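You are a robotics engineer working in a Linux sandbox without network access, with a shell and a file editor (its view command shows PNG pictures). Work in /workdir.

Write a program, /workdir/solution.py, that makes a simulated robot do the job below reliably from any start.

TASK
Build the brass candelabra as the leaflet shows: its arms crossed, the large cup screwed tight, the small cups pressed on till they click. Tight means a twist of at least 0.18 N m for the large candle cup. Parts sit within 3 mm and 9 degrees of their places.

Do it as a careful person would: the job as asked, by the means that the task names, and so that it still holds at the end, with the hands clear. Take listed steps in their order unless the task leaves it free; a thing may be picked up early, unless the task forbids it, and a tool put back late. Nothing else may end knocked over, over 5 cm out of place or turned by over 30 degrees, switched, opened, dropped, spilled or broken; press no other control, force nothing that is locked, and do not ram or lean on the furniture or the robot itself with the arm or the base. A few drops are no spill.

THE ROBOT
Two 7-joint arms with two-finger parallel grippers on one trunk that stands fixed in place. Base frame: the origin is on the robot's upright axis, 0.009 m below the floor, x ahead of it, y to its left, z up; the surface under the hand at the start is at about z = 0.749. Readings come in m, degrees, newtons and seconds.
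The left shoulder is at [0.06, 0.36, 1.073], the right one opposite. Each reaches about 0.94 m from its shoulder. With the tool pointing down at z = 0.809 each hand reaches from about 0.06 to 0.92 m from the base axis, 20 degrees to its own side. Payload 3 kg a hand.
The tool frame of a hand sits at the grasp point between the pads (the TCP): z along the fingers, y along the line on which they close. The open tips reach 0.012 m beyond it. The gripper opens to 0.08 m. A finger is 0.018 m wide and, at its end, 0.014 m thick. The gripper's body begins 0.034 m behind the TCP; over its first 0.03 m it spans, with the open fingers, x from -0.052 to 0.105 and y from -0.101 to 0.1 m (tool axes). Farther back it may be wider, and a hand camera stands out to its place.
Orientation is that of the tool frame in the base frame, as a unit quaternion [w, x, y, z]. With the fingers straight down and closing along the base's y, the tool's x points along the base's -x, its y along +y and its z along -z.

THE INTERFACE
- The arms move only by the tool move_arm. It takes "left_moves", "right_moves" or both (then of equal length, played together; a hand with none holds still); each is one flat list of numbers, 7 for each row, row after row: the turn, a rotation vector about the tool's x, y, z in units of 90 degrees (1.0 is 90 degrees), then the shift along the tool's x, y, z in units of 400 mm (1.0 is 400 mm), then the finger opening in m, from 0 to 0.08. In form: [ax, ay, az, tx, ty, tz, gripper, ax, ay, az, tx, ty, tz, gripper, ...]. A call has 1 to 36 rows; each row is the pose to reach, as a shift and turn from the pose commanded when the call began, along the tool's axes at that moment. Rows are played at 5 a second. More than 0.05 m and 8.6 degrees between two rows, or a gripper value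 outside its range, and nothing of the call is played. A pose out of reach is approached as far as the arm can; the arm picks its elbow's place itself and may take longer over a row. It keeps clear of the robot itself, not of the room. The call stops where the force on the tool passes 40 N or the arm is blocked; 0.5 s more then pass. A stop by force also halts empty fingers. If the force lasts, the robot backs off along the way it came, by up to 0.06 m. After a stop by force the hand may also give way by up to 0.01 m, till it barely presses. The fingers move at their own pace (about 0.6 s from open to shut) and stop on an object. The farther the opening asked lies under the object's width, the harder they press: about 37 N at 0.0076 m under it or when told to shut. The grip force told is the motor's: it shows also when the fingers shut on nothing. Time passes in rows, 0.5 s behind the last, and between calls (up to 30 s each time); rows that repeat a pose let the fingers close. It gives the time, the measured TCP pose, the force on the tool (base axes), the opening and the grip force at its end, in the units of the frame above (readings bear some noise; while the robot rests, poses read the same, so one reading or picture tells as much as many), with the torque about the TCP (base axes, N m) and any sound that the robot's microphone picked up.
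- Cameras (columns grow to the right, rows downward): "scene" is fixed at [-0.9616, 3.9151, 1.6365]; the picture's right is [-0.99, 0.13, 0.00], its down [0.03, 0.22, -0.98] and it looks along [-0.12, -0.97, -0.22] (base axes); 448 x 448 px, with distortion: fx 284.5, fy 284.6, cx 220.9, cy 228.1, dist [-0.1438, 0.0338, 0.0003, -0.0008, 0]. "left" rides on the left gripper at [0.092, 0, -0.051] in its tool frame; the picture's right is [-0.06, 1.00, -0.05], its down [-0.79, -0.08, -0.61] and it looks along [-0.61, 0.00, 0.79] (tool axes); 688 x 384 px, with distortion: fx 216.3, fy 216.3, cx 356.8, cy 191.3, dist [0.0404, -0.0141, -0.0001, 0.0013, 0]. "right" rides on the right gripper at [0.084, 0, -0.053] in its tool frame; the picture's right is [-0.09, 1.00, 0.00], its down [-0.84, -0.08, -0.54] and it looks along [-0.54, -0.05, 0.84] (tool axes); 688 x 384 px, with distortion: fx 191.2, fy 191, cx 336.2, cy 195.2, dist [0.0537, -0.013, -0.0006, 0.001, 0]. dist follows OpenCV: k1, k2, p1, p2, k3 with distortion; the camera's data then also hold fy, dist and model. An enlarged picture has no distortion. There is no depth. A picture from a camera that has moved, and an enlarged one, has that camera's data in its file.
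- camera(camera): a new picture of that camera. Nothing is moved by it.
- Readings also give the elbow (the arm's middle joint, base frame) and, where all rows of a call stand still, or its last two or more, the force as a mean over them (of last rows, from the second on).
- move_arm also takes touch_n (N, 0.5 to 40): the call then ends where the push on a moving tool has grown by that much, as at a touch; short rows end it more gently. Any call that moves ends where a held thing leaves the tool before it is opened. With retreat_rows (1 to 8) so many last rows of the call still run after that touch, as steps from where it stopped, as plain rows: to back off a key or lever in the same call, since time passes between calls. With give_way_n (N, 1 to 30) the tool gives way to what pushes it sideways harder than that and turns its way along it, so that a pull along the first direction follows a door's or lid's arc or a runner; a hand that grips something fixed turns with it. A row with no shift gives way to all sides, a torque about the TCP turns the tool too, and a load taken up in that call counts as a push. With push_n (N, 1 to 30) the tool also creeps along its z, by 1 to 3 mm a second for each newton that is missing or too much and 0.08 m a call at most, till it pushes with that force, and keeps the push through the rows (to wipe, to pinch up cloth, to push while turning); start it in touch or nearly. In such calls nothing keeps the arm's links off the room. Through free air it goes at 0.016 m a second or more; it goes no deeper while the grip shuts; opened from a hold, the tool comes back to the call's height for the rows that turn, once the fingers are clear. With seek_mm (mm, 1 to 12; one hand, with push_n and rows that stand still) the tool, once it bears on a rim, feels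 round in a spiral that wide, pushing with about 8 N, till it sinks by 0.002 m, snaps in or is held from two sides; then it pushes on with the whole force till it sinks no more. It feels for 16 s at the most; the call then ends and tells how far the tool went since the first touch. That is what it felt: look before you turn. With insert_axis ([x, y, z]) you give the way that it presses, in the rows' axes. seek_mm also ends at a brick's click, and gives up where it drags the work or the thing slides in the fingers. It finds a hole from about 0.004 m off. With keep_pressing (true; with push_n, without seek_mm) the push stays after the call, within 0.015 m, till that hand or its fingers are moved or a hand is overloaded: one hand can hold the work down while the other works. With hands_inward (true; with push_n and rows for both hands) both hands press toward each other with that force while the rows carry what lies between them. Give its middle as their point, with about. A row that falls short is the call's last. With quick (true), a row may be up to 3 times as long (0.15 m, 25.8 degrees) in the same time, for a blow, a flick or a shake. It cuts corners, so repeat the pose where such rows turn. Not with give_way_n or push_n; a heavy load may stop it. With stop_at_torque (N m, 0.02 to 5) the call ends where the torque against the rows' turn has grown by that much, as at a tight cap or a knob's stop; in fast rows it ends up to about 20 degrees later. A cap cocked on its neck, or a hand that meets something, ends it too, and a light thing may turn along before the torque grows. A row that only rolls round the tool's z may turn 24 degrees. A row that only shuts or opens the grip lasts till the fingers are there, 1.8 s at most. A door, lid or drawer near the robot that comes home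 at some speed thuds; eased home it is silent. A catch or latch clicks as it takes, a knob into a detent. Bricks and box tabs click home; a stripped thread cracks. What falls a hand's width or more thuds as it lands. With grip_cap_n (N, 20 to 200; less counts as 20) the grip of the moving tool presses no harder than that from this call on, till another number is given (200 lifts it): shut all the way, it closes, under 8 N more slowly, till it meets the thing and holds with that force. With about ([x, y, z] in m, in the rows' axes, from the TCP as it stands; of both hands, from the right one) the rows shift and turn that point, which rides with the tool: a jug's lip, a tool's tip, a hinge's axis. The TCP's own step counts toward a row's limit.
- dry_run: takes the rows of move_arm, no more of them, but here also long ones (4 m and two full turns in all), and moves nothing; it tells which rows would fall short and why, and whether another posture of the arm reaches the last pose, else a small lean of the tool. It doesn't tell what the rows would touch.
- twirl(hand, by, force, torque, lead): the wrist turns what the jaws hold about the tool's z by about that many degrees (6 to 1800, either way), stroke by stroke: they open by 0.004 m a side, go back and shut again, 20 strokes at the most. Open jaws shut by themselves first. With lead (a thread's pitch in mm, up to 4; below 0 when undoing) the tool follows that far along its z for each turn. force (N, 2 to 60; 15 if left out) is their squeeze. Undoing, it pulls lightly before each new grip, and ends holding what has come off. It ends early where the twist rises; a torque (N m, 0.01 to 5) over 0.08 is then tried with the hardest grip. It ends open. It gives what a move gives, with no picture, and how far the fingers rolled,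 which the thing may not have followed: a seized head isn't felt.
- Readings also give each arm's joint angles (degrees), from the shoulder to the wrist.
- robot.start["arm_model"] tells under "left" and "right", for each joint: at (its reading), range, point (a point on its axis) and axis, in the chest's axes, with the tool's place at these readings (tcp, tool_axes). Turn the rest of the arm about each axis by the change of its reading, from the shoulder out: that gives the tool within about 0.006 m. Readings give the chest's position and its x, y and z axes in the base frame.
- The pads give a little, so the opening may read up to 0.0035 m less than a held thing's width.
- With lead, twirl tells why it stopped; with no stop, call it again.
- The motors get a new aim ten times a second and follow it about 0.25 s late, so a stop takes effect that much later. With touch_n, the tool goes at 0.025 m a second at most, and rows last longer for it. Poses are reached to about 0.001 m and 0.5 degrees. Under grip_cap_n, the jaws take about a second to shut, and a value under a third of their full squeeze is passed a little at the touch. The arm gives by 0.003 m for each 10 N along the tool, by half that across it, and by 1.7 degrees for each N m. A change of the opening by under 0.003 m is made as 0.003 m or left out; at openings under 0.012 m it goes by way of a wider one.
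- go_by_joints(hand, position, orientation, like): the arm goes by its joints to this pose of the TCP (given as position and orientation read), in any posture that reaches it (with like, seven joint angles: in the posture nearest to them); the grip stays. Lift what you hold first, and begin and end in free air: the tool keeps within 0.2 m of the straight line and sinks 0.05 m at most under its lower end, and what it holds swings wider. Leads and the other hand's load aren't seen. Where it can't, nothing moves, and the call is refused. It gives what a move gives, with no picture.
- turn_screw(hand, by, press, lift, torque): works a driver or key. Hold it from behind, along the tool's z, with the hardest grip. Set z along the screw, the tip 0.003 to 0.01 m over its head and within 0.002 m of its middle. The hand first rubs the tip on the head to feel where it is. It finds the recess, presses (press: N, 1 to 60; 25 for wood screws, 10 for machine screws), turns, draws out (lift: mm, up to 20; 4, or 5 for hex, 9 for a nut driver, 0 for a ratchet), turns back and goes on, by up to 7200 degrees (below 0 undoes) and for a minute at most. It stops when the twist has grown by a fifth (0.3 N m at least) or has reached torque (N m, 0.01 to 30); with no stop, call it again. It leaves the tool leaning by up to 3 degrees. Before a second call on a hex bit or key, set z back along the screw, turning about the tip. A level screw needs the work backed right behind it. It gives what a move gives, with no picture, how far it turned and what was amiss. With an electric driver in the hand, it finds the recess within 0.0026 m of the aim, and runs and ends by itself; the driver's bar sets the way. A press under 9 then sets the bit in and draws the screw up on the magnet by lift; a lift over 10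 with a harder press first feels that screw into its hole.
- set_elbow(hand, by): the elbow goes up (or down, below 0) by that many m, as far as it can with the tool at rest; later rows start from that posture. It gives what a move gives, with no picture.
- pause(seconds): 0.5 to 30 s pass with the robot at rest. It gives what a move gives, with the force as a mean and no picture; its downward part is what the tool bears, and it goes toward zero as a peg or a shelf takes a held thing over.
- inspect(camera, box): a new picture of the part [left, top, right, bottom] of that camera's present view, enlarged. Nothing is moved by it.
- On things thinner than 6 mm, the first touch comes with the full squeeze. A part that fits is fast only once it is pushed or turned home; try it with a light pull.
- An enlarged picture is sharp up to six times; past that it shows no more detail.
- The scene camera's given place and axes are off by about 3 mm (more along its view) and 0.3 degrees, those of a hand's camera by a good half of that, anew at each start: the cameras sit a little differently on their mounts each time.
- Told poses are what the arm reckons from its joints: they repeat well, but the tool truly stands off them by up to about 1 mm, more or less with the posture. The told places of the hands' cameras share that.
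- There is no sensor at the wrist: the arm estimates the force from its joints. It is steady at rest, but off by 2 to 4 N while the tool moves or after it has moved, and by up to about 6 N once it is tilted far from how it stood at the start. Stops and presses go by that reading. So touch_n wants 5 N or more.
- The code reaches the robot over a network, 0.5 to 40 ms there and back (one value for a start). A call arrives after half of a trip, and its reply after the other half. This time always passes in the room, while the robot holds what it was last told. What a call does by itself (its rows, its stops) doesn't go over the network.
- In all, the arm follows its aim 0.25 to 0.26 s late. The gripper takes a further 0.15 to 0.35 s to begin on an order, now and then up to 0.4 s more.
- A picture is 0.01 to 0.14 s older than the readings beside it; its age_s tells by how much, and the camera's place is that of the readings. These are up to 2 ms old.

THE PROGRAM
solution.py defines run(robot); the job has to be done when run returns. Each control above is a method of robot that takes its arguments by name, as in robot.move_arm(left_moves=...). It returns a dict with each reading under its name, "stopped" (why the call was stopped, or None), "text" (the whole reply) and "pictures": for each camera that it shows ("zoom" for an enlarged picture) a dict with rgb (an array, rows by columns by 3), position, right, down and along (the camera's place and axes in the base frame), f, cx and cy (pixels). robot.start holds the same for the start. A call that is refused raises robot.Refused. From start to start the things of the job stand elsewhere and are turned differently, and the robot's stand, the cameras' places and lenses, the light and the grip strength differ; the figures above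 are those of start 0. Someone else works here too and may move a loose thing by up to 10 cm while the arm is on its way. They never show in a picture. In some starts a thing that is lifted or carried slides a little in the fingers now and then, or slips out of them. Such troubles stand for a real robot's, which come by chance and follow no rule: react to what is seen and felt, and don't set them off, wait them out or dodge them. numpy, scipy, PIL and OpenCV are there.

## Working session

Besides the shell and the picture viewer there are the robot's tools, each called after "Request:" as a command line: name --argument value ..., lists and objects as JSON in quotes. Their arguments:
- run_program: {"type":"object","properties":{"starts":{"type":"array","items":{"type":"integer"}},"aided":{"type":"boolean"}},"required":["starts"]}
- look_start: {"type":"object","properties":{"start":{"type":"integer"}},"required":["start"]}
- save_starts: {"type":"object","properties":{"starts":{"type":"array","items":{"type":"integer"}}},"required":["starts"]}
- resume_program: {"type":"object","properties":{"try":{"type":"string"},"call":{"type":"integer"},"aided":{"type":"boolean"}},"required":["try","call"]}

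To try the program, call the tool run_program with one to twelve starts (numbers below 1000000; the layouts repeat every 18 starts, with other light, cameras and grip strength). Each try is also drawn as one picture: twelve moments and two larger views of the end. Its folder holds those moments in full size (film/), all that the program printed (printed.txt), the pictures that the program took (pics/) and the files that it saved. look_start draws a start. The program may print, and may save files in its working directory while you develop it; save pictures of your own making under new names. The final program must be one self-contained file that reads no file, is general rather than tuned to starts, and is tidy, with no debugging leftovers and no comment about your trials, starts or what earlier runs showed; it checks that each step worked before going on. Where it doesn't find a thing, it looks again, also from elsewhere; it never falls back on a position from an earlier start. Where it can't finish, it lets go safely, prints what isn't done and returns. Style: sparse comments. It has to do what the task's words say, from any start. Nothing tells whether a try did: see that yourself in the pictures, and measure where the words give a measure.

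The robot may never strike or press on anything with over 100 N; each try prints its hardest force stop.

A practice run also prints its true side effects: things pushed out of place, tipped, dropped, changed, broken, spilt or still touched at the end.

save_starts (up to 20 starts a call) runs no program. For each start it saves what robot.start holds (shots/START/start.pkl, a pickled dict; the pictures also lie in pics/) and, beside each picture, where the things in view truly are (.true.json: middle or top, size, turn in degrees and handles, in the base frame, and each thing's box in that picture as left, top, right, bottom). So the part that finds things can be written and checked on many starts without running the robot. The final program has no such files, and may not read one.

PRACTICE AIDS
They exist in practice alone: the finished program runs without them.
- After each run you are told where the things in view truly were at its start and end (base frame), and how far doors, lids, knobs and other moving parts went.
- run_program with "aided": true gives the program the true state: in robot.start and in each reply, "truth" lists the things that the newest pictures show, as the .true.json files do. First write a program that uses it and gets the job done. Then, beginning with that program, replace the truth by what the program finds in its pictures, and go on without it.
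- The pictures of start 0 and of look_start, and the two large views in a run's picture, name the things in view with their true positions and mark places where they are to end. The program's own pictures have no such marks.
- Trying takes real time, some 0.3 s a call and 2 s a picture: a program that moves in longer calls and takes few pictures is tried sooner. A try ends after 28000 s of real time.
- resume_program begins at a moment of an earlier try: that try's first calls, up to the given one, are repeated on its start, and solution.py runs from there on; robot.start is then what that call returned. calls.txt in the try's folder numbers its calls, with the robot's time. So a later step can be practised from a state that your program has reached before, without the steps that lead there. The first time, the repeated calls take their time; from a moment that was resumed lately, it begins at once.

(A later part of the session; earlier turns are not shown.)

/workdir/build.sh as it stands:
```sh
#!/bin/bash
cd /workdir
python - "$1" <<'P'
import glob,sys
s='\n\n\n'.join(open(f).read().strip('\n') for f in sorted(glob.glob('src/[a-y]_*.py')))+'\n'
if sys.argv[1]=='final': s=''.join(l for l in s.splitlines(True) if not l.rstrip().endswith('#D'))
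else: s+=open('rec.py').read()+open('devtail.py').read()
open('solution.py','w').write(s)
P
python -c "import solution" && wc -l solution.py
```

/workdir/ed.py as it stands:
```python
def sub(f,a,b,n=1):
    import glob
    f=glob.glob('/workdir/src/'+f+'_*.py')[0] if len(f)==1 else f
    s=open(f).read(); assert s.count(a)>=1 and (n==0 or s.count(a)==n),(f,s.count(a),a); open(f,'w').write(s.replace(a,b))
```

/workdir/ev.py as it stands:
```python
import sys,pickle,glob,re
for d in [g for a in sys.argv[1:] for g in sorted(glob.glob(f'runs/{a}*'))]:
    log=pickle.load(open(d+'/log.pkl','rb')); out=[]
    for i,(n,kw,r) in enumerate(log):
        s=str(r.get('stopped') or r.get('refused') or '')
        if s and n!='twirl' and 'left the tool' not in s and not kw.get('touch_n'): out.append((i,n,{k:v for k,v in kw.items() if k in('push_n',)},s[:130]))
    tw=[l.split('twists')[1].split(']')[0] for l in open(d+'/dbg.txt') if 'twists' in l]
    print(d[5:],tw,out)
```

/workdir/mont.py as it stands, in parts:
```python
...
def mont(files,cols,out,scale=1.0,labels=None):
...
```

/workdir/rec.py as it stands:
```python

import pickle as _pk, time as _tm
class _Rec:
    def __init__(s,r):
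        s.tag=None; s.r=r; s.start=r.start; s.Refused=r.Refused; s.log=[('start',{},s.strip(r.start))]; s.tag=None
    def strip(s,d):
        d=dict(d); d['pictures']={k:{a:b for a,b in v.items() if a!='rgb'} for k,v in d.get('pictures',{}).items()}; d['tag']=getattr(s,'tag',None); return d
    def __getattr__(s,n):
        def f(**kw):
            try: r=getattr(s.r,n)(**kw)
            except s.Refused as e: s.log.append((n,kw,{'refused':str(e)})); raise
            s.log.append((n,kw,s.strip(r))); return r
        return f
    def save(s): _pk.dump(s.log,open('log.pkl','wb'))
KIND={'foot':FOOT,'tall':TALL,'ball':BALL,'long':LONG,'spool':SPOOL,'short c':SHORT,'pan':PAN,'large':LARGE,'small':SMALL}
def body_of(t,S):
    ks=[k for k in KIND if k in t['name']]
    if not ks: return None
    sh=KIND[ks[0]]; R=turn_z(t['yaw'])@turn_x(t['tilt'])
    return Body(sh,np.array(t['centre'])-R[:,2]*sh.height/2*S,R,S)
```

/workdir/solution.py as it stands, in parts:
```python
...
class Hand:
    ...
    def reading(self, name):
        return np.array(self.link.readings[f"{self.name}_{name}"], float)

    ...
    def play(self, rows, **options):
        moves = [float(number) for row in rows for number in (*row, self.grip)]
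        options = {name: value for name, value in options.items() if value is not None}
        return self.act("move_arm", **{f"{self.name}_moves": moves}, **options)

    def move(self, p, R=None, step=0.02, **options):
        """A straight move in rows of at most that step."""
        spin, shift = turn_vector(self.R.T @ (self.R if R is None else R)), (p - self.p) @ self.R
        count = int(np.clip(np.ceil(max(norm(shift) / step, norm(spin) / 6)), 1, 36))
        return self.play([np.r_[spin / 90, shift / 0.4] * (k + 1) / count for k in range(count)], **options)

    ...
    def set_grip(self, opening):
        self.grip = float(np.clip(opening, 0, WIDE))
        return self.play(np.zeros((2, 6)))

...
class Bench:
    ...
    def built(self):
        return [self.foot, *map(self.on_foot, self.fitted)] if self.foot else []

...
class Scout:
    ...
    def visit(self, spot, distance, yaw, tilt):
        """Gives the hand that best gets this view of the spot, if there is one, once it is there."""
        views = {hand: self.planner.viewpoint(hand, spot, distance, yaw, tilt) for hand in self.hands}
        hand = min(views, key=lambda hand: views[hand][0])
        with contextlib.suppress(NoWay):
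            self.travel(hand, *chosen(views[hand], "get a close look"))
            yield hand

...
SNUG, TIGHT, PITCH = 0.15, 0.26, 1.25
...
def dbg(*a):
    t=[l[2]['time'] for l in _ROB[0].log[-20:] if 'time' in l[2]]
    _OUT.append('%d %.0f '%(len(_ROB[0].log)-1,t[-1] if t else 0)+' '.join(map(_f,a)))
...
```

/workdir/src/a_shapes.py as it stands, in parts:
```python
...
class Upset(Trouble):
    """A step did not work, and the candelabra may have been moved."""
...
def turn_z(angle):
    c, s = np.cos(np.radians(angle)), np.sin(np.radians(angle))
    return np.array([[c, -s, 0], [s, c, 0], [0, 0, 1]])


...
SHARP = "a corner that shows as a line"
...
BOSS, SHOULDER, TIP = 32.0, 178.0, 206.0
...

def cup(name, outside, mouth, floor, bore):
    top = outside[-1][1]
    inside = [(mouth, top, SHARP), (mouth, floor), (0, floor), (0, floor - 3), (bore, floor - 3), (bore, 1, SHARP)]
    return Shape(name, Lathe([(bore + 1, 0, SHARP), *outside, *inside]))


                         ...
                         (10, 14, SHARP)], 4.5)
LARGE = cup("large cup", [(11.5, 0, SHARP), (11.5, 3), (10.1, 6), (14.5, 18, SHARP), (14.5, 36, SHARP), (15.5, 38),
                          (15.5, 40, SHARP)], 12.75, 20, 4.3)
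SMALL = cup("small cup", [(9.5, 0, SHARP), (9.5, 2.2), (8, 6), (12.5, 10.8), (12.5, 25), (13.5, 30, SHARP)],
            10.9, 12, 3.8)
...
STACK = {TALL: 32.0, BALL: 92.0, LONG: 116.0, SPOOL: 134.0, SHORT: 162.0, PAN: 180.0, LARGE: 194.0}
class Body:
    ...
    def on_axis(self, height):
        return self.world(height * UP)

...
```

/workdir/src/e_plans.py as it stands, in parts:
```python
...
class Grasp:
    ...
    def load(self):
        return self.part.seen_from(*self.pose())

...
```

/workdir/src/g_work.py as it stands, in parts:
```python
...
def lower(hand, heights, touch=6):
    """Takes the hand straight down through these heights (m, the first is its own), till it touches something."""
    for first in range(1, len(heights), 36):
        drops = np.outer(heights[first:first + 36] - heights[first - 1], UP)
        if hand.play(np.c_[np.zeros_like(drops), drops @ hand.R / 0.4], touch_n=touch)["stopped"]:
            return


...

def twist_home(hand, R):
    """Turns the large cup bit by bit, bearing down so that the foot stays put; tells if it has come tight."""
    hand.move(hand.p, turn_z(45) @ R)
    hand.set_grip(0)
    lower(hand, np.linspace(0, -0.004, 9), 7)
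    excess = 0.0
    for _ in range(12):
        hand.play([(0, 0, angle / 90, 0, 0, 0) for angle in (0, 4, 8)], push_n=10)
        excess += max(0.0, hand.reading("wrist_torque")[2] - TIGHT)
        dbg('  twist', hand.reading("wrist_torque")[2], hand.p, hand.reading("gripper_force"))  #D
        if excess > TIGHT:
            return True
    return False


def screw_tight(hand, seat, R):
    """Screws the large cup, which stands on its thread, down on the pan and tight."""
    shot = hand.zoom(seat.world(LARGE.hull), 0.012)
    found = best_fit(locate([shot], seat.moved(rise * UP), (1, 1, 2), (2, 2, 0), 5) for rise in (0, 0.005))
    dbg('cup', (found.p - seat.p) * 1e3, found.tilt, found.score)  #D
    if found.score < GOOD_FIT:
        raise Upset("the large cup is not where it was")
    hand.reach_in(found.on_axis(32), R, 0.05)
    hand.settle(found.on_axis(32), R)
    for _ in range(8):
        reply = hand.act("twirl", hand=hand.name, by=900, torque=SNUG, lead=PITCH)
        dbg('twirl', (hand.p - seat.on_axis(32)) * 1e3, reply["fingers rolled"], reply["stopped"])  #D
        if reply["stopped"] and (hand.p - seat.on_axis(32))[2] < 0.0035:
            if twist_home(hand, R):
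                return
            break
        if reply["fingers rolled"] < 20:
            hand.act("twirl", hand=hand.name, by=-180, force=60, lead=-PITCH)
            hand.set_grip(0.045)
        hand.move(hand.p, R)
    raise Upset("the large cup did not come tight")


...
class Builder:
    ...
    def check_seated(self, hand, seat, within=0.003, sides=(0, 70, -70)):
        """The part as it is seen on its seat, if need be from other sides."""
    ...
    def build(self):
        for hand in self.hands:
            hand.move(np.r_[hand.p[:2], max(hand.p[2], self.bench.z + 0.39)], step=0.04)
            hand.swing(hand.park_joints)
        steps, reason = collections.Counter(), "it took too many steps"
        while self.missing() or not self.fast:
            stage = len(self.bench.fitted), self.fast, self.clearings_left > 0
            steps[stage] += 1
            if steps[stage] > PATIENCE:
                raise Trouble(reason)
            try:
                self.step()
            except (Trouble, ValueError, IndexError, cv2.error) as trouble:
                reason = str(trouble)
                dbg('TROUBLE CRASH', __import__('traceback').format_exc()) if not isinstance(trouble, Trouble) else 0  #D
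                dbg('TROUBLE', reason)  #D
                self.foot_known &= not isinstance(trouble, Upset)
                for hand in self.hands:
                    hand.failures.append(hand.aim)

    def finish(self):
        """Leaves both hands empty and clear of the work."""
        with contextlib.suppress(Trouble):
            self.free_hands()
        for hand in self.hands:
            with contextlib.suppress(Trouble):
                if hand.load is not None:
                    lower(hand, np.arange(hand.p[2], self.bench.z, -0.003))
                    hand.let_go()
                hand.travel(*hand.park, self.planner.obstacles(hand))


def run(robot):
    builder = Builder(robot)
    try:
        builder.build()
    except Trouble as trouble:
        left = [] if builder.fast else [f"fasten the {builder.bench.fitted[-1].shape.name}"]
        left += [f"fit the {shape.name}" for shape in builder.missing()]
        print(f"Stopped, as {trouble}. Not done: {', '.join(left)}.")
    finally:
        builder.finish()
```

```bash
cd /workdir && python judge.py 030; python ev.py 030 | grep -v "\[\] \[\]" | cut -c1-250
```

```text
030_start207 stack 1.8 cups 1.5 arms vs rod [0, 3] cross 87 snaps 4 thuds 1 twist [0.4, 0.55] 
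030_start208 stack 1.4 cups 1.0 arms vs rod [3, 0] cross 93 snaps 4 thuds 0 twist [0.4, 0.43] 
030_start209 stack 1.5 cups 1.2 arms vs rod [0, -2] cross 92 snaps 4 thuds 0 twist [-0.09, 0.34, 0.46] 
030_start210 stack 1.4 cups 1.1 arms vs rod [0, 1] cross 89 snaps 4 thuds 0 twist [0.55] 
030_start211 stack 1.2 cups 1.1 arms vs rod [1, 0] cross 91 snaps 4 thuds 2 twist [0.33, 0.32, 0.54] 
030_start212 stack 1.9 cups 1.4 arms vs rod [0, 0] cross 90 snaps 4 thuds 0 twist [0.39, 0.45] 
030_start213 stack 1.0 cups 1.2 arms vs rod [-2, 0] cross 88 snaps 4 thuds 0 twist [0.35, 0.38, 0.54] 
030_start214 stack 1.0 cups 1.5 arms vs rod [0, 0] cross 90 snaps 4 thuds 1 twist [0.36, 0.39, 0.57] 
030_start215 stack 1.5 cups 1.1 arms vs rod [0, 0] cross 90 snaps 4 thuds 1 twist [0.58] 
030_start211 [] [(210, 'go_by_joints', {}, 'it found no way there; nothing moved')]
```

```bash
cd /workdir && cat > tw2.py <<'E'
import pickle,glob,sys,numpy as np
for d in sorted(glob.glob(f'runs/{sys.argv[1]}_*')):
    log=pickle.load(open(d+'/log.pkl','rb')); last=max(i for i,l in enumerate(log) if l[0]=='twirl'); h=log[last][1]['hand']; out=[]
    def y(r,k): 
        v=[t['yaw'] for t in r.get('truth',[]) if k in t['name']]; return v[0] if v else np.nan
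    c0=y(log[last][2],'large')-y(log[last][2],'foot')
    for n,kw,r in log[last:last+14]:
        if n not in('twirl','move_arm'): break
        out.append('%s%.2f'%('P' if 'push_n' in kw else '',r[h+'_wrist_torque'][2])+('(%.0f,%.0fN)'%((y(r,'large')-y(r,'foot')-c0+180)%360-180,r[h+'_contact_force'][2]) if 'push_n' in kw or 'touch_n' in kw else ''))
    print(d[-3:],' '.join(out))
E
python tw2.py 030
```

```text
207 0.10 0.04 0.02 0.01(0,6N) P0.40(-7,10N) P0.55(-15,10N) 0.14 -0.20
208 0.17 0.07 0.08 0.08(0,-1N) P0.40(-8,12N) P0.43(-16,9N) 0.06 -0.01
209 -0.08 -0.01 -0.01 0.00(0,-1N) P0.23(-8,12N) P0.31(-11,10N) P-0.09(-11,9N) P0.34(-17,10N) P0.46(-22,11N) -0.02 -0.19
210 0.06 -0.02 -0.01 0.00(0,1N) P0.55(-7,10N) 0.06 0.05
211 -0.01 -0.03 -0.10 -0.12(0,1N) P0.08(-8,10N) P0.19(-16,11N) P0.32(-24,10N) P0.33(-31,12N) P0.32(-31,8N) P0.54(-32,9N) 0.04 0.02
212 0.08 0.20 0.04 0.04(0,0N) P0.39(-7,12N) P0.45(-15,9N) 0.18 0.08
213 0.04 -0.10 0.04 -0.01(0,2N) P-0.26(0,7N) P0.31(-6,10N) P0.26(-14,10N) P0.35(-20,8N) P0.38(-28,12N) P0.54(-33,8N) 0.11 -0.07
214 0.05 0.07 0.07 0.07(0,0N) P0.36(-8,11N) P0.39(-12,9N) P0.57(-17,10N) 0.07 0.14
215 0.11 0.29 0.26 0.24(0,0N) P0.58(-7,9N) 0.32 0.26
```

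```bash
cd /workdir && python - <<'E'
from ed import sub
sub('g','excess += max(0.0, hand.reading("wrist_torque")[2] - TIGHT)','excess += np.clip(hand.reading("wrist_torque")[2] - TIGHT, 0, 0.6 * TIGHT)')
sub('g','so they have to pass TIGHT by far or several times.','so they have to pass TIGHT clearly and more than once.')
E
./build.sh final; python lint.py | tail -1; grep -n "#" solution.py | cut -c1-140; grep -n "dbg\|open(\|pickle\|print(" solution.py; cp -r src bak/src_031; cp solution.py bak/final_031.py; grep -m2 "push_n" runs/030_start215/calls.txt | cut -c1-300
```

```text
2044 solution.py
undefined set()
89:# ---------------------------------------------------------------- shapes, in mm at nominal size
315:# ---------------------------------------------------------------- pictures
456:# ---------------------------------------------------------------- fitting shapes to edges
618:# ---------------------------------------------------------------- arms
919:# ---------------------------------------------------------------- the table and what is on it
943:        # Till the table is mapped, it is taken to fill the hands' reach.
1126:# ---------------------------------------------------------------- choosing grasps and places
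1133:# Where the pads hold a part, and its width there.
1507:# ---------------------------------------------------------------- looking round
1510:# Yaw, tilt and distance of the hand.
1656:# ---------------------------------------------------------------- handling parts
1658:# Sideways offsets (m) at which a hole is tried; the error is largest along the camera's view.
1661:# Twists in N m. The wrist's readings are rough, so they have to pass TIGHT clearly and more than once.
1762:# ---------------------------------------------------------------- building
1937:        # A part that slips away now may well land in its place.
2042:        print(f"Stopped, as {trouble}. Not done: {', '.join(left)}.")
```

Request:
run_program --starts '[3006,3007,3008,3009,3010,3011,3012,3013,3014]'

```text
start 3006: the program ran to its end; ended at 1061 s after 631 calls; force stops 0; side effects: none; picture: runs/031_start3006/film.png
truly, at the start (base frame, m): tall stem piece middle [0.795, 0.15, 0.781], turned -1.0 degrees; copper-banded stem ball middle [0.494, -0.164, 0.762], turned 162.0 degrees; long candelabra arm middle [0.736, -0.415, 0.768], turned 101.0 degrees; short stem spool middle [0.548, -0.29, 0.764], turned -101.0 degrees; short candelabra arm middle [0.746, 0.342, 0.768], turned -109.0 degrees; drip pan middle [0.55, 0.057, 0.757], turned -128.0 degrees; large candle cup middle [0.63, -0.119, 0.765], turned -10.0 degrees; small candle cup middle [0.484, 0.09, 0.762], turned -128.0 degrees; small candle cup middle [0.715, -0.226, 0.762], turned 44.0 degrees; small candle cup middle [0.505, -0.025, 0.762], turned -104.0 degrees; small candle cup middle [0.807, 0.093, 0.762], turned 118.0 degrees; candelabra foot middle [0.66, -0.011, 0.857], turned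 -87.0 degrees
truly, at the end (base frame, m): tall stem piece middle [0.66, -0.011, 0.814], turned -131.0 degrees; copper-banded stem ball middle [0.661, -0.01, 0.858], turned -157.0 degrees; long candelabra arm middle [0.66, -0.011, 0.889], turned 93.0 degrees; short stem spool middle [0.66, -0.01, 0.904], turned -75.0 degrees; short candelabra arm middle [0.66, -0.011, 0.937], turned 3.0 degrees; drip pan middle [0.66, -0.011, 0.945], turned -109.0 degrees; small candle cup middle [0.729, -0.007, 0.964], turned -133.0 degrees; small candle cup middle [0.666, -0.11, 0.916], turned 5.0 degrees

start 3007: the program ran to its end; ended at 1222 s after 699 calls; force stops 0; side effects: none; picture: runs/031_start3007/film.png
truly, at the start (base frame, m): tall stem piece middle [0.372, 0.004, 0.779], turned -30.0 degrees; copper-banded stem ball middle [0.485, 0.152, 0.76], turned 23.0 degrees; long candelabra arm middle [0.465, 0.269, 0.766], turned 14.0 degrees; short candelabra arm middle [0.486, -0.402, 0.766], turned 176.0 degrees; large candle cup middle [0.618, 0.12, 0.763], turned 151.0 degrees; small candle cup middle [0.421, -0.194, 0.761], turned -176.0 degrees; small candle cup middle [0.429, -0.276, 0.761], turned -89.0 degrees; small candle cup middle [0.502, -0.213, 0.761], turned 138.0 degrees; small candle cup middle [0.427, -0.09, 0.761], turned 57.0 degrees; candelabra foot middle [0.565, 0.014, 0.854], turned -125.0 degrees; candelabra leaflet middle [0.769, -0.273, 0.876], turned -95.0 degrees
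truly, at the end (base frame, m): tall stem piece middle [0.566, 0.014, 0.811], turned -61.0 degrees; copper-banded stem ball middle [0.565, 0.014, 0.855], turned -16.0 degrees; long candelabra arm middle [0.565, 0.014, 0.885], turned 55.0 degrees; short candelabra arm middle [0.565, 0.014, 0.932], turned -35.0 degrees; small candle cup middle [0.51, -0.066, 0.911], turned -91.0 degrees

start 3008: the program ran to its end; ended at 982 s after 599 calls; force stops 0; side effects: none; picture: runs/031_start3008/film.png
truly, at the start (base frame, m): tall stem piece middle [0.597, 0.115, 0.769], turned -110.0 degrees; copper-banded stem ball middle [0.498, 0.038, 0.751], turned 111.0 degrees; long candelabra arm middle [0.577, 0.322, 0.757], turned -81.0 degrees; short stem spool middle [0.73, 0.273, 0.753], turned -110.0 degrees; short candelabra arm middle [0.662, -0.099, 0.756], turned -89.0 degrees; drip pan middle [0.819, 0.178, 0.746], turned -90.0 degrees; large candle cup middle [0.553, -0.239, 0.753], turned 121.0 degrees; small candle cup middle [0.643, -0.225, 0.751], turned -117.0 degrees; small candle cup middle [0.466, 0.145, 0.751], turned 40.0 degrees; small candle cup middle [0.719, 0.17, 0.751], turned -49.0 degrees; small candle cup middle [0.466, -0.075, 0.751], turned 26.0 degrees; candelabra leaflet middle [0.871, -0.235, 0.863], turned -108.0 degrees; candelabra foot middle [0.694, 0.068, 0.84], turned -106.0 degrees
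truly, at the end (base frame, m): tall stem piece middle [0.695, 0.07, 0.8], turned -105.0 degrees; copper-banded stem ball middle [0.694, 0.069, 0.841], turned 73.0 degrees; long candelabra arm middle [0.695, 0.069, 0.87], turned -106.0 degrees; small candle cup middle [0.67, -0.021, 0.895], turned -13.0 degrees

start 3009: the program ran to its end; ended at 799 s after 533 calls; force stops 0; side effects: none; picture: runs/031_start3009/film.png
truly, at the start (base frame, m): tall stem piece middle [0.577, 0.439, 0.779], turned -152.0 degrees; copper-banded stem ball middle [0.601, -0.056, 0.761], turned 121.0 degrees; long candelabra arm middle [0.656, 0.362, 0.767], turned -165.0 degrees; short stem spool middle [0.594, 0.071, 0.763], turned 130.0 degrees; short candelabra arm middle [0.648, -0.193, 0.767], turned 92.0 degrees; drip pan middle [0.807, 0.275, 0.756], turned -96.0 degrees; large candle cup middle [0.525, 0.109, 0.764], turned -82.0 degrees; small candle cup middle [0.647, 0.525, 0.764], turned -107.0 degrees; small candle cup middle [0.71, 0.304, 0.764], turned -64.0 degrees; small candle cup middle [0.57, -0.108, 0.764], turned 76.0 degrees; small candle cup middle [0.724, -0.142, 0.764], turned 143.0 degrees; candelabra foot middle [0.714, 0.157, 0.853], turned -68.0 degrees
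truly, at the end (base frame, m): tall stem piece middle [0.714, 0.156, 0.811], turned 102.0 degrees; copper-banded stem ball middle [0.714, 0.157, 0.854], turned -79.0 degrees; long candelabra arm middle [0.714, 0.157, 0.884], turned -158.0 degrees; short stem spool middle [0.715, 0.157, 0.898], turned 110.0 degrees; small candle cup middle [0.803, 0.193, 0.91], turned -158.0 degrees; small candle cup middle [0.625, 0.121, 0.91], turned 109.0 degrees

start 3010: the program ran to its end; ended at 970 s after 592 calls; force stops 0; side effects: none; picture: runs/031_start3010/film.png
truly, at the start (base frame, m): tall stem piece middle [0.573, -0.064, 0.764], turned -75.0 degrees; copper-banded stem ball middle [0.509, -0.038, 0.746], turned -162.0 degrees; long candelabra arm middle [0.593, -0.315, 0.751], turned 106.0 degrees; short stem spool middle [0.551, 0.072, 0.748], turned 116.0 degrees; short candelabra arm middle [0.593, 0.264, 0.751], turned 125.0 degrees; drip pan middle [0.474, 0.326, 0.74], turned -18.0 degrees; large candle cup middle [0.577, -0.164, 0.748], turned -23.0 degrees; small candle cup middle [0.65, -0.075, 0.746], turned 109.0 degrees; small candle cup middle [0.501, -0.304, 0.746], turned 121.0 degrees; small candle cup middle [0.43, -0.035, 0.746], turned -56.0 degrees; small candle cup middle [0.644, -0.149, 0.746], turned -8.0 degrees; candelabra foot middle [0.648, 0.054, 0.838], turned -63.0 degrees; candelabra leaflet middle [0.863, -0.226, 0.859], turned -105.0 degrees
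truly, at the end (base frame, m): tall stem piece middle [0.646, 0.054, 0.796], turned 58.0 degrees; copper-banded stem ball middle [0.647, 0.055, 0.839], turned -166.0 degrees; long candelabra arm middle [0.646, 0.055, 0.868], turned 115.0 degrees; short stem spool middle [0.647, 0.055, 0.883], turned 131.0 degrees; short candelabra arm middle [0.646, 0.054, 0.915], turned 28.0 degrees; drip pan middle [0.647, 0.054, 0.922], turned -82.0 degrees; large candle cup middle [0.647, 0.055, 0.95], turned -76.0 degrees; small candle cup middle [0.588, 0.023, 0.941], turned -111.0 degrees; small candle cup middle [0.705, 0.086, 0.941], turned -73.0 degrees; small candle cup middle [0.687, -0.032, 0.894], turned -35.0 degrees; small candle cup middle [0.606, 0.142, 0.894], turned 178.0 degrees

start 3011: the program ran to its end; ended at 1073 s after 672 calls; force stops 0; side effects: none; picture: runs/031_start3011/film.png
truly, at the start (base frame, m): tall stem piece middle [0.482, -0.005, 0.773], turned -48.0 degrees; copper-banded stem ball middle [0.616, -0.402, 0.756], turned 91.0 degrees; long candelabra arm middle [0.508, 0.33, 0.762], turned 119.0 degrees; short stem spool middle [0.555, -0.073, 0.758], turned 51.0 degrees; short candelabra arm middle [0.483, -0.176, 0.762], turned 1.0 degrees; drip pan middle [0.829, 0.101, 0.752], turned -170.0 degrees; large candle cup middle [0.678, -0.174, 0.759], turned -107.0 degrees; small candle cup middle [0.76, 0.133, 0.757], turned -157.0 degrees; small candle cup middle [0.666, 0.184, 0.757], turned -14.0 degrees; small candle cup middle [0.507, 0.173, 0.757], turned 45.0 degrees; small candle cup middle [0.655, -0.039, 0.757], turned 19.0 degrees; candelabra foot middle [0.668, 0.081, 0.84], turned -139.0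 degrees; candelabra leaflet middle [0.936, -0.268, 0.881], turned -102.0 degrees
truly, at the end (base frame, m): tall stem piece middle [0.669, 0.084, 0.802], turned -75.0 degrees; copper-banded stem ball middle [0.668, 0.084, 0.841], turned -97.0 degrees; long candelabra arm middle [0.668, 0.084, 0.869], turned 126.0 degrees; small candle cup middle [0.72, 0.013, 0.892], turned 98.0 degrees

start 3012: the program ran to its end; ended at 787 s after 525 calls; force stops 0; side effects: none; picture: runs/031_start3012/film.png
truly, at the start (base frame, m): tall stem piece middle [0.878, 0.005, 0.76], turned 42.0 degrees; copper-banded stem ball middle [0.659, -0.165, 0.742], turned 45.0 degrees; long candelabra arm middle [0.678, -0.28, 0.748], turned -113.0 degrees; short stem spool middle [0.478, -0.273, 0.744], turned 128.0 degrees; short candelabra arm middle [0.774, 0.367, 0.748], turned 27.0 degrees; drip pan middle [0.852, 0.14, 0.738], turned 173.0 degrees; large candle cup middle [0.718, 0.209, 0.745], turned -84.0 degrees; small candle cup middle [0.556, 0.168, 0.745], turned 105.0 degrees; small candle cup middle [0.592, 0.216, 0.745], turned -84.0 degrees; small candle cup middle [0.489, -0.119, 0.745], turned -95.0 degrees; small candle cup middle [0.536, -0.135, 0.745], turned -147.0 degrees; candelabra foot middle [0.635, 0.067, 0.83], turned -99.0 degrees; candelabra leaflet middle [0.866, -0.267, 0.86], turned -83.0 degrees
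truly, at the end (base frame, m): tall stem piece middle [0.636, 0.067, 0.79], turned -154.0 degrees; copper-banded stem ball middle [0.636, 0.067, 0.831], turned -166.0 degrees; long candelabra arm middle [0.636, 0.067, 0.859], turned -100.0 degrees; short stem spool middle [0.636, 0.066, 0.873], turned 167.0 degrees; short candelabra arm middle [0.636, 0.067, 0.903], turned -10.0 degrees; drip pan middle [0.637, 0.066, 0.91], turned -147.0 degrees; small candle cup middle [0.653, 0.157, 0.883], turned 70.0 degrees; small candle cup middle [0.62, -0.023, 0.883], turned 23.0 degrees; small candle cup middle [0.698, 0.056, 0.927], turned -112.0 degrees

start 3013: the program ran to its end; ended at 928 s after 585 calls; force stops 0; side effects: none; picture: runs/031_start3013/film.png
truly, at the start (base frame, m): tall stem piece middle [0.39, 0.434, 0.772], turned 51.0 degrees; copper-banded stem ball middle [0.37, 0.105, 0.755], turned -147.0 degrees; long candelabra arm middle [0.524, 0.508, 0.76], turned 86.0 degrees; short stem spool middle [0.396, -0.022, 0.757], turned -111.0 degrees; short candelabra arm middle [0.477, -0.123, 0.76], turned 34.0 degrees; drip pan middle [0.401, 0.276, 0.75], turned 165.0 degrees; large candle cup middle [0.338, 0.268, 0.757], turned -161.0 degrees; small candle cup middle [0.55, 0.346, 0.758], turned 64.0 degrees; small candle cup middle [0.348, 0.358, 0.758], turned 105.0 degrees; small candle cup middle [0.628, 0.023, 0.758], turned 34.0 degrees; small candle cup middle [0.644, 0.294, 0.758], turned -146.0 degrees; candelabra foot middle [0.554, 0.228, 0.841], turned -95.0 degrees; candelabra leaflet middle [0.803, 0.013, 0.873], turned -88.0 degrees
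truly, at the end (base frame, m): tall stem piece middle [0.554, 0.228, 0.802], turned 13.0 degrees; copper-banded stem ball middle [0.554, 0.228, 0.842], turned -129.0 degrees; long candelabra arm middle [0.554, 0.228, 0.87], turned 84.0 degrees; short stem spool middle [0.554, 0.227, 0.883], turned -84.0 degrees; short candelabra arm middle [0.554, 0.228, 0.913], turned 173.0 degrees; small candle cup middle [0.544, 0.139, 0.894], turned 21.0 degrees

start 3014: the program ran to its end; ended at 913 s after 592 calls; force stops 0; side effects: none; picture: runs/031_start3014/film.png
truly, at the start (base frame, m): tall stem piece middle [0.42, 0.224, 0.762], turned 60.0 degrees; copper-banded stem ball middle [0.457, -0.234, 0.744], turned 80.0 degrees; long candelabra arm middle [0.596, -0.296, 0.75], turned 41.0 degrees; short stem spool middle [0.467, -0.132, 0.746], turned 109.0 degrees; short candelabra arm middle [0.606, 0.397, 0.75], turned -121.0 degrees; drip pan middle [0.671, 0.057, 0.739], turned -103.0 degrees; large candle cup middle [0.715, 0.209, 0.747], turned -68.0 degrees; small candle cup middle [0.522, 0.208, 0.747], turned 9.0 degrees; small candle cup middle [0.452, 0.103, 0.747], turned -82.0 degrees; small candle cup middle [0.396, -0.089, 0.747], turned 99.0 degrees; candelabra leaflet middle [0.821, -0.239, 0.857], turned -105.0 degrees; candelabra foot middle [0.522, 0.002, 0.832], turned -143.0 degrees
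truly, at the end (base frame, m): tall stem piece middle [0.523, 0.002, 0.792], turned -22.0 degrees; copper-banded stem ball middle [0.523, 0.002, 0.833], turned -174.0 degrees; long candelabra arm middle [0.523, 0.002, 0.861], turned 128.0 degrees; short stem spool middle [0.523, 0.002, 0.875], turned 159.0 degrees; short candelabra arm middle [0.523, 0.001, 0.905], turned -144.0 degrees; drip pan middle [0.522, 0.002, 0.913], turned -100.0 degrees; large candle cup middle [0.522, 0.001, 0.939], turned 84.0 degrees; small candle cup middle [0.579, -0.071, 0.886], turned 96.0 degrees; small candle cup middle [0.574, 0.039, 0.93], turned 9.0 degrees; small candle cup middle [0.472, -0.036, 0.93], turned -166.0 degrees
truly, parts that move: cream gift box lid flap turns from 90 (shut) to 0 (open) degrees: 0 at the start, 0 to 0 on the way, 0 at the end
```

```bash
cd /workdir; grep -n -A8 twirl runs/031_start3006/calls.txt | tail -10 | cut -c1-200; cat runs/031_*/printed.txt | head; ls runs/031_start3006 runs/031_start3006/pics | tail -4; cat mont.py
```

```text
370-370 552.4 s move_arm
371:371 601.5 s twirl
372-372 603.6 s move_arm
373-373 605.0 s move_arm
374-374 607.4 s move_arm
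375-375 608.5 s move_arm
376-376 609.6 s move_arm
377-377 610.8 s move_arm
378-378 612.5 s move_arm
379-379 614.0 s move_arm
668_zoom.json
668_zoom.png
681_zoom.json
681_zoom.png
import sys,cv2,numpy as np
def mont(files,cols,out,scale=1.0,labels=None):
    ims=[cv2.imread(f) if isinstance(f,str) else f for f in files]
    ims=[cv2.resize(i,None,fx=scale,fy=scale,interpolation=cv2.INTER_AREA if scale<1 else cv2.INTER_CUBIC) for i in ims]
    h=max(i.shape[0] for i in ims);w=max(i.shape[1] for i in ims)
    rows=(len(ims)+cols-1)//cols
    M=np.zeros((rows*h,cols*w,3),np.uint8)
    for k,i in enumerate(ims):
        i=i.copy()
        lab=labels[k] if labels else (files[k].split('/')[-1][:-4] if isinstance(files[k],str) else str(k))
        cv2.putText(i,lab,(3,12),0,0.4,(0,255,255),1)
        M[k//cols*h:k//cols*h+i.shape[0],k%cols*w:k%cols*w+i.shape[1]]=i
    cv2.imwrite(out,M)
if __name__=='__main__':
    mont(sys.argv[4:],int(sys.argv[2]),sys.argv[1],float(sys.argv[3]))
```

```bash
cd /workdir && ls runs/031_start3006/pics | grep png | sed 's/[0-9]*_//' | sort | uniq -c; cat > ends.py <<'E'
import glob,sys,cv2,numpy as np
from mont import mont
fs=[];ls=[]
for d in sorted(glob.glob(f'runs/{sys.argv[1]}_*')):
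    im=cv2.imread(d+'/film.png'); fs.append(im[620:980,640:1280]); ls.append(d[5:])
mont(fs,3,'v/a.png',0.75,ls)
E
python ends.py 031
```

```text
     12 left.png
     15 right.png
      1 scene.png
    135 zoom.png
```

View /workdir/v/a.png

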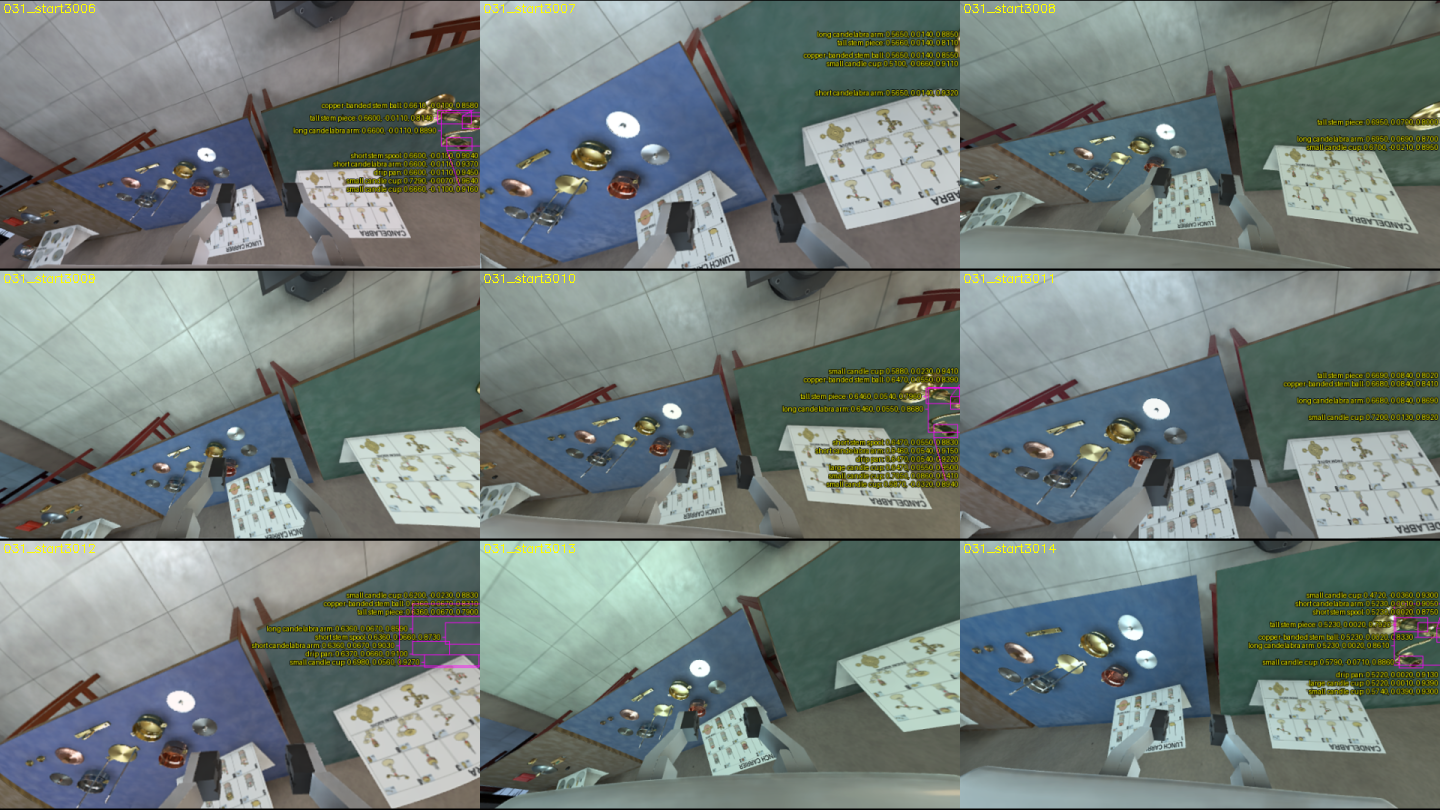

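```bash
cd /workdir && python - <<'E'
from ed import sub
s=open('src/g_work.py').read()
a=s.index('def twist_home('); b=s.index('def screw_tight(')
s=s[:a]+'''def twist_home(hand, R):
    """Turns the large cup bit by bit till it is tight, bearing down so that the foot stays put."""
    hand.move(hand.p, turn_z(45) @ R)
    hand.set_grip(0)
    lower(hand, np.linspace(0, -0.004, 9), 7)
    twists = []
    for _ in range(12):
        hand.play([(0, 0, angle / 90, 0, 0, 0) for angle in (0, 4, 8)], push_n=10)
        twists.append(hand.reading("wrist_torque")[2])
        dbg('  twist', hand.reading("wrist_torque")[2], hand.p, hand.reading("gripper_force"))  #D
        if np.clip(np.subtract(twists, TIGHT), 0, 0.6 * TIGHT).sum() > TIGHT:
            print(f"The large cup is tight, at a twist of about {np.mean(sorted(twists)[-2:]):.2f} N m.")
            return
    raise Upset("the large cup did not come tight")


'''+s[b:]
open('src/g_work.py','w').write(s)
sub('g','''            if twist_home(hand, R):
                return
            break
''','''            twist_home(hand, R)
            return
''')
sub('g','''        hand.move(hand.p, R)
    raise Upset("the large cup did not come tight")''','''        hand.move(hand.p, R)
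    raise Upset("the large cup does not screw down")''')
sub('g','''                reason = str(trouble)
''','''                reason = str(trouble)
                print(f"Trying again, as {reason}.")
''')
sub('g','''    def finish(self):
''','''    def look_over(self):
        """Checks that all of the cups are still in their places."""
        for hand in self.scout.visit(self.bench.foot.on_axis(TIP), 0.13, None, 0):
            for cup in self.bench.built()[len(STACK):]:
                self.check_seated(hand, cup, 0.006)

    def finish(self):
''')
sub('g','''        builder.build()
    except Trouble as trouble:
''','''        builder.build()
        builder.look_over()
        print("The candelabra is built; all of the small cups have clicked.")
    except Trouble as trouble:
''')
sub('g','''Not done: {', '.join(left)}.")''','''Not done: {', '.join(left) or 'put that right'}.")''')
E
sed -i 's/^def cup(name/def cup_shape(name/; s/^LARGE = cup(/LARGE = cup_shape(/; s/^SMALL = cup(/SMALL = cup_shape(/' src/a_shapes.py
python - <<'E'
import sys; sys.path.insert(0,'/workdir')
from ed import sub
sub('a','''LARGE = cup_shape("large cup", [(11.5, 0, SHARP), (11.5, 3), (10.1, 6), (14.5, 18, SHARP), (14.5, 36, SHARP), (15.5, 38),
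                          (15.5, 40, SHARP)], 12.75, 20, 4.3)''','''LARGE = cup_shape("large cup", [(11.5, 0, SHARP), (11.5, 3), (10.1, 6), (14.5, 18, SHARP), (14.5, 36, SHARP),
                                (15.5, 38), (15.5, 40, SHARP)], 12.75, 20, 4.3)''')
sub('a','''
            10.9, 12, 3.8)''','''
                  10.9, 12, 3.8)''')
E
./build.sh final; awk 'length>120{print FNR": "$0}' solution.py; python lint.py | tail -1; cp -r src bak/src_032; cp solution.py bak/final_032.py
```

```text
2053 solution.py
undefined set()
```

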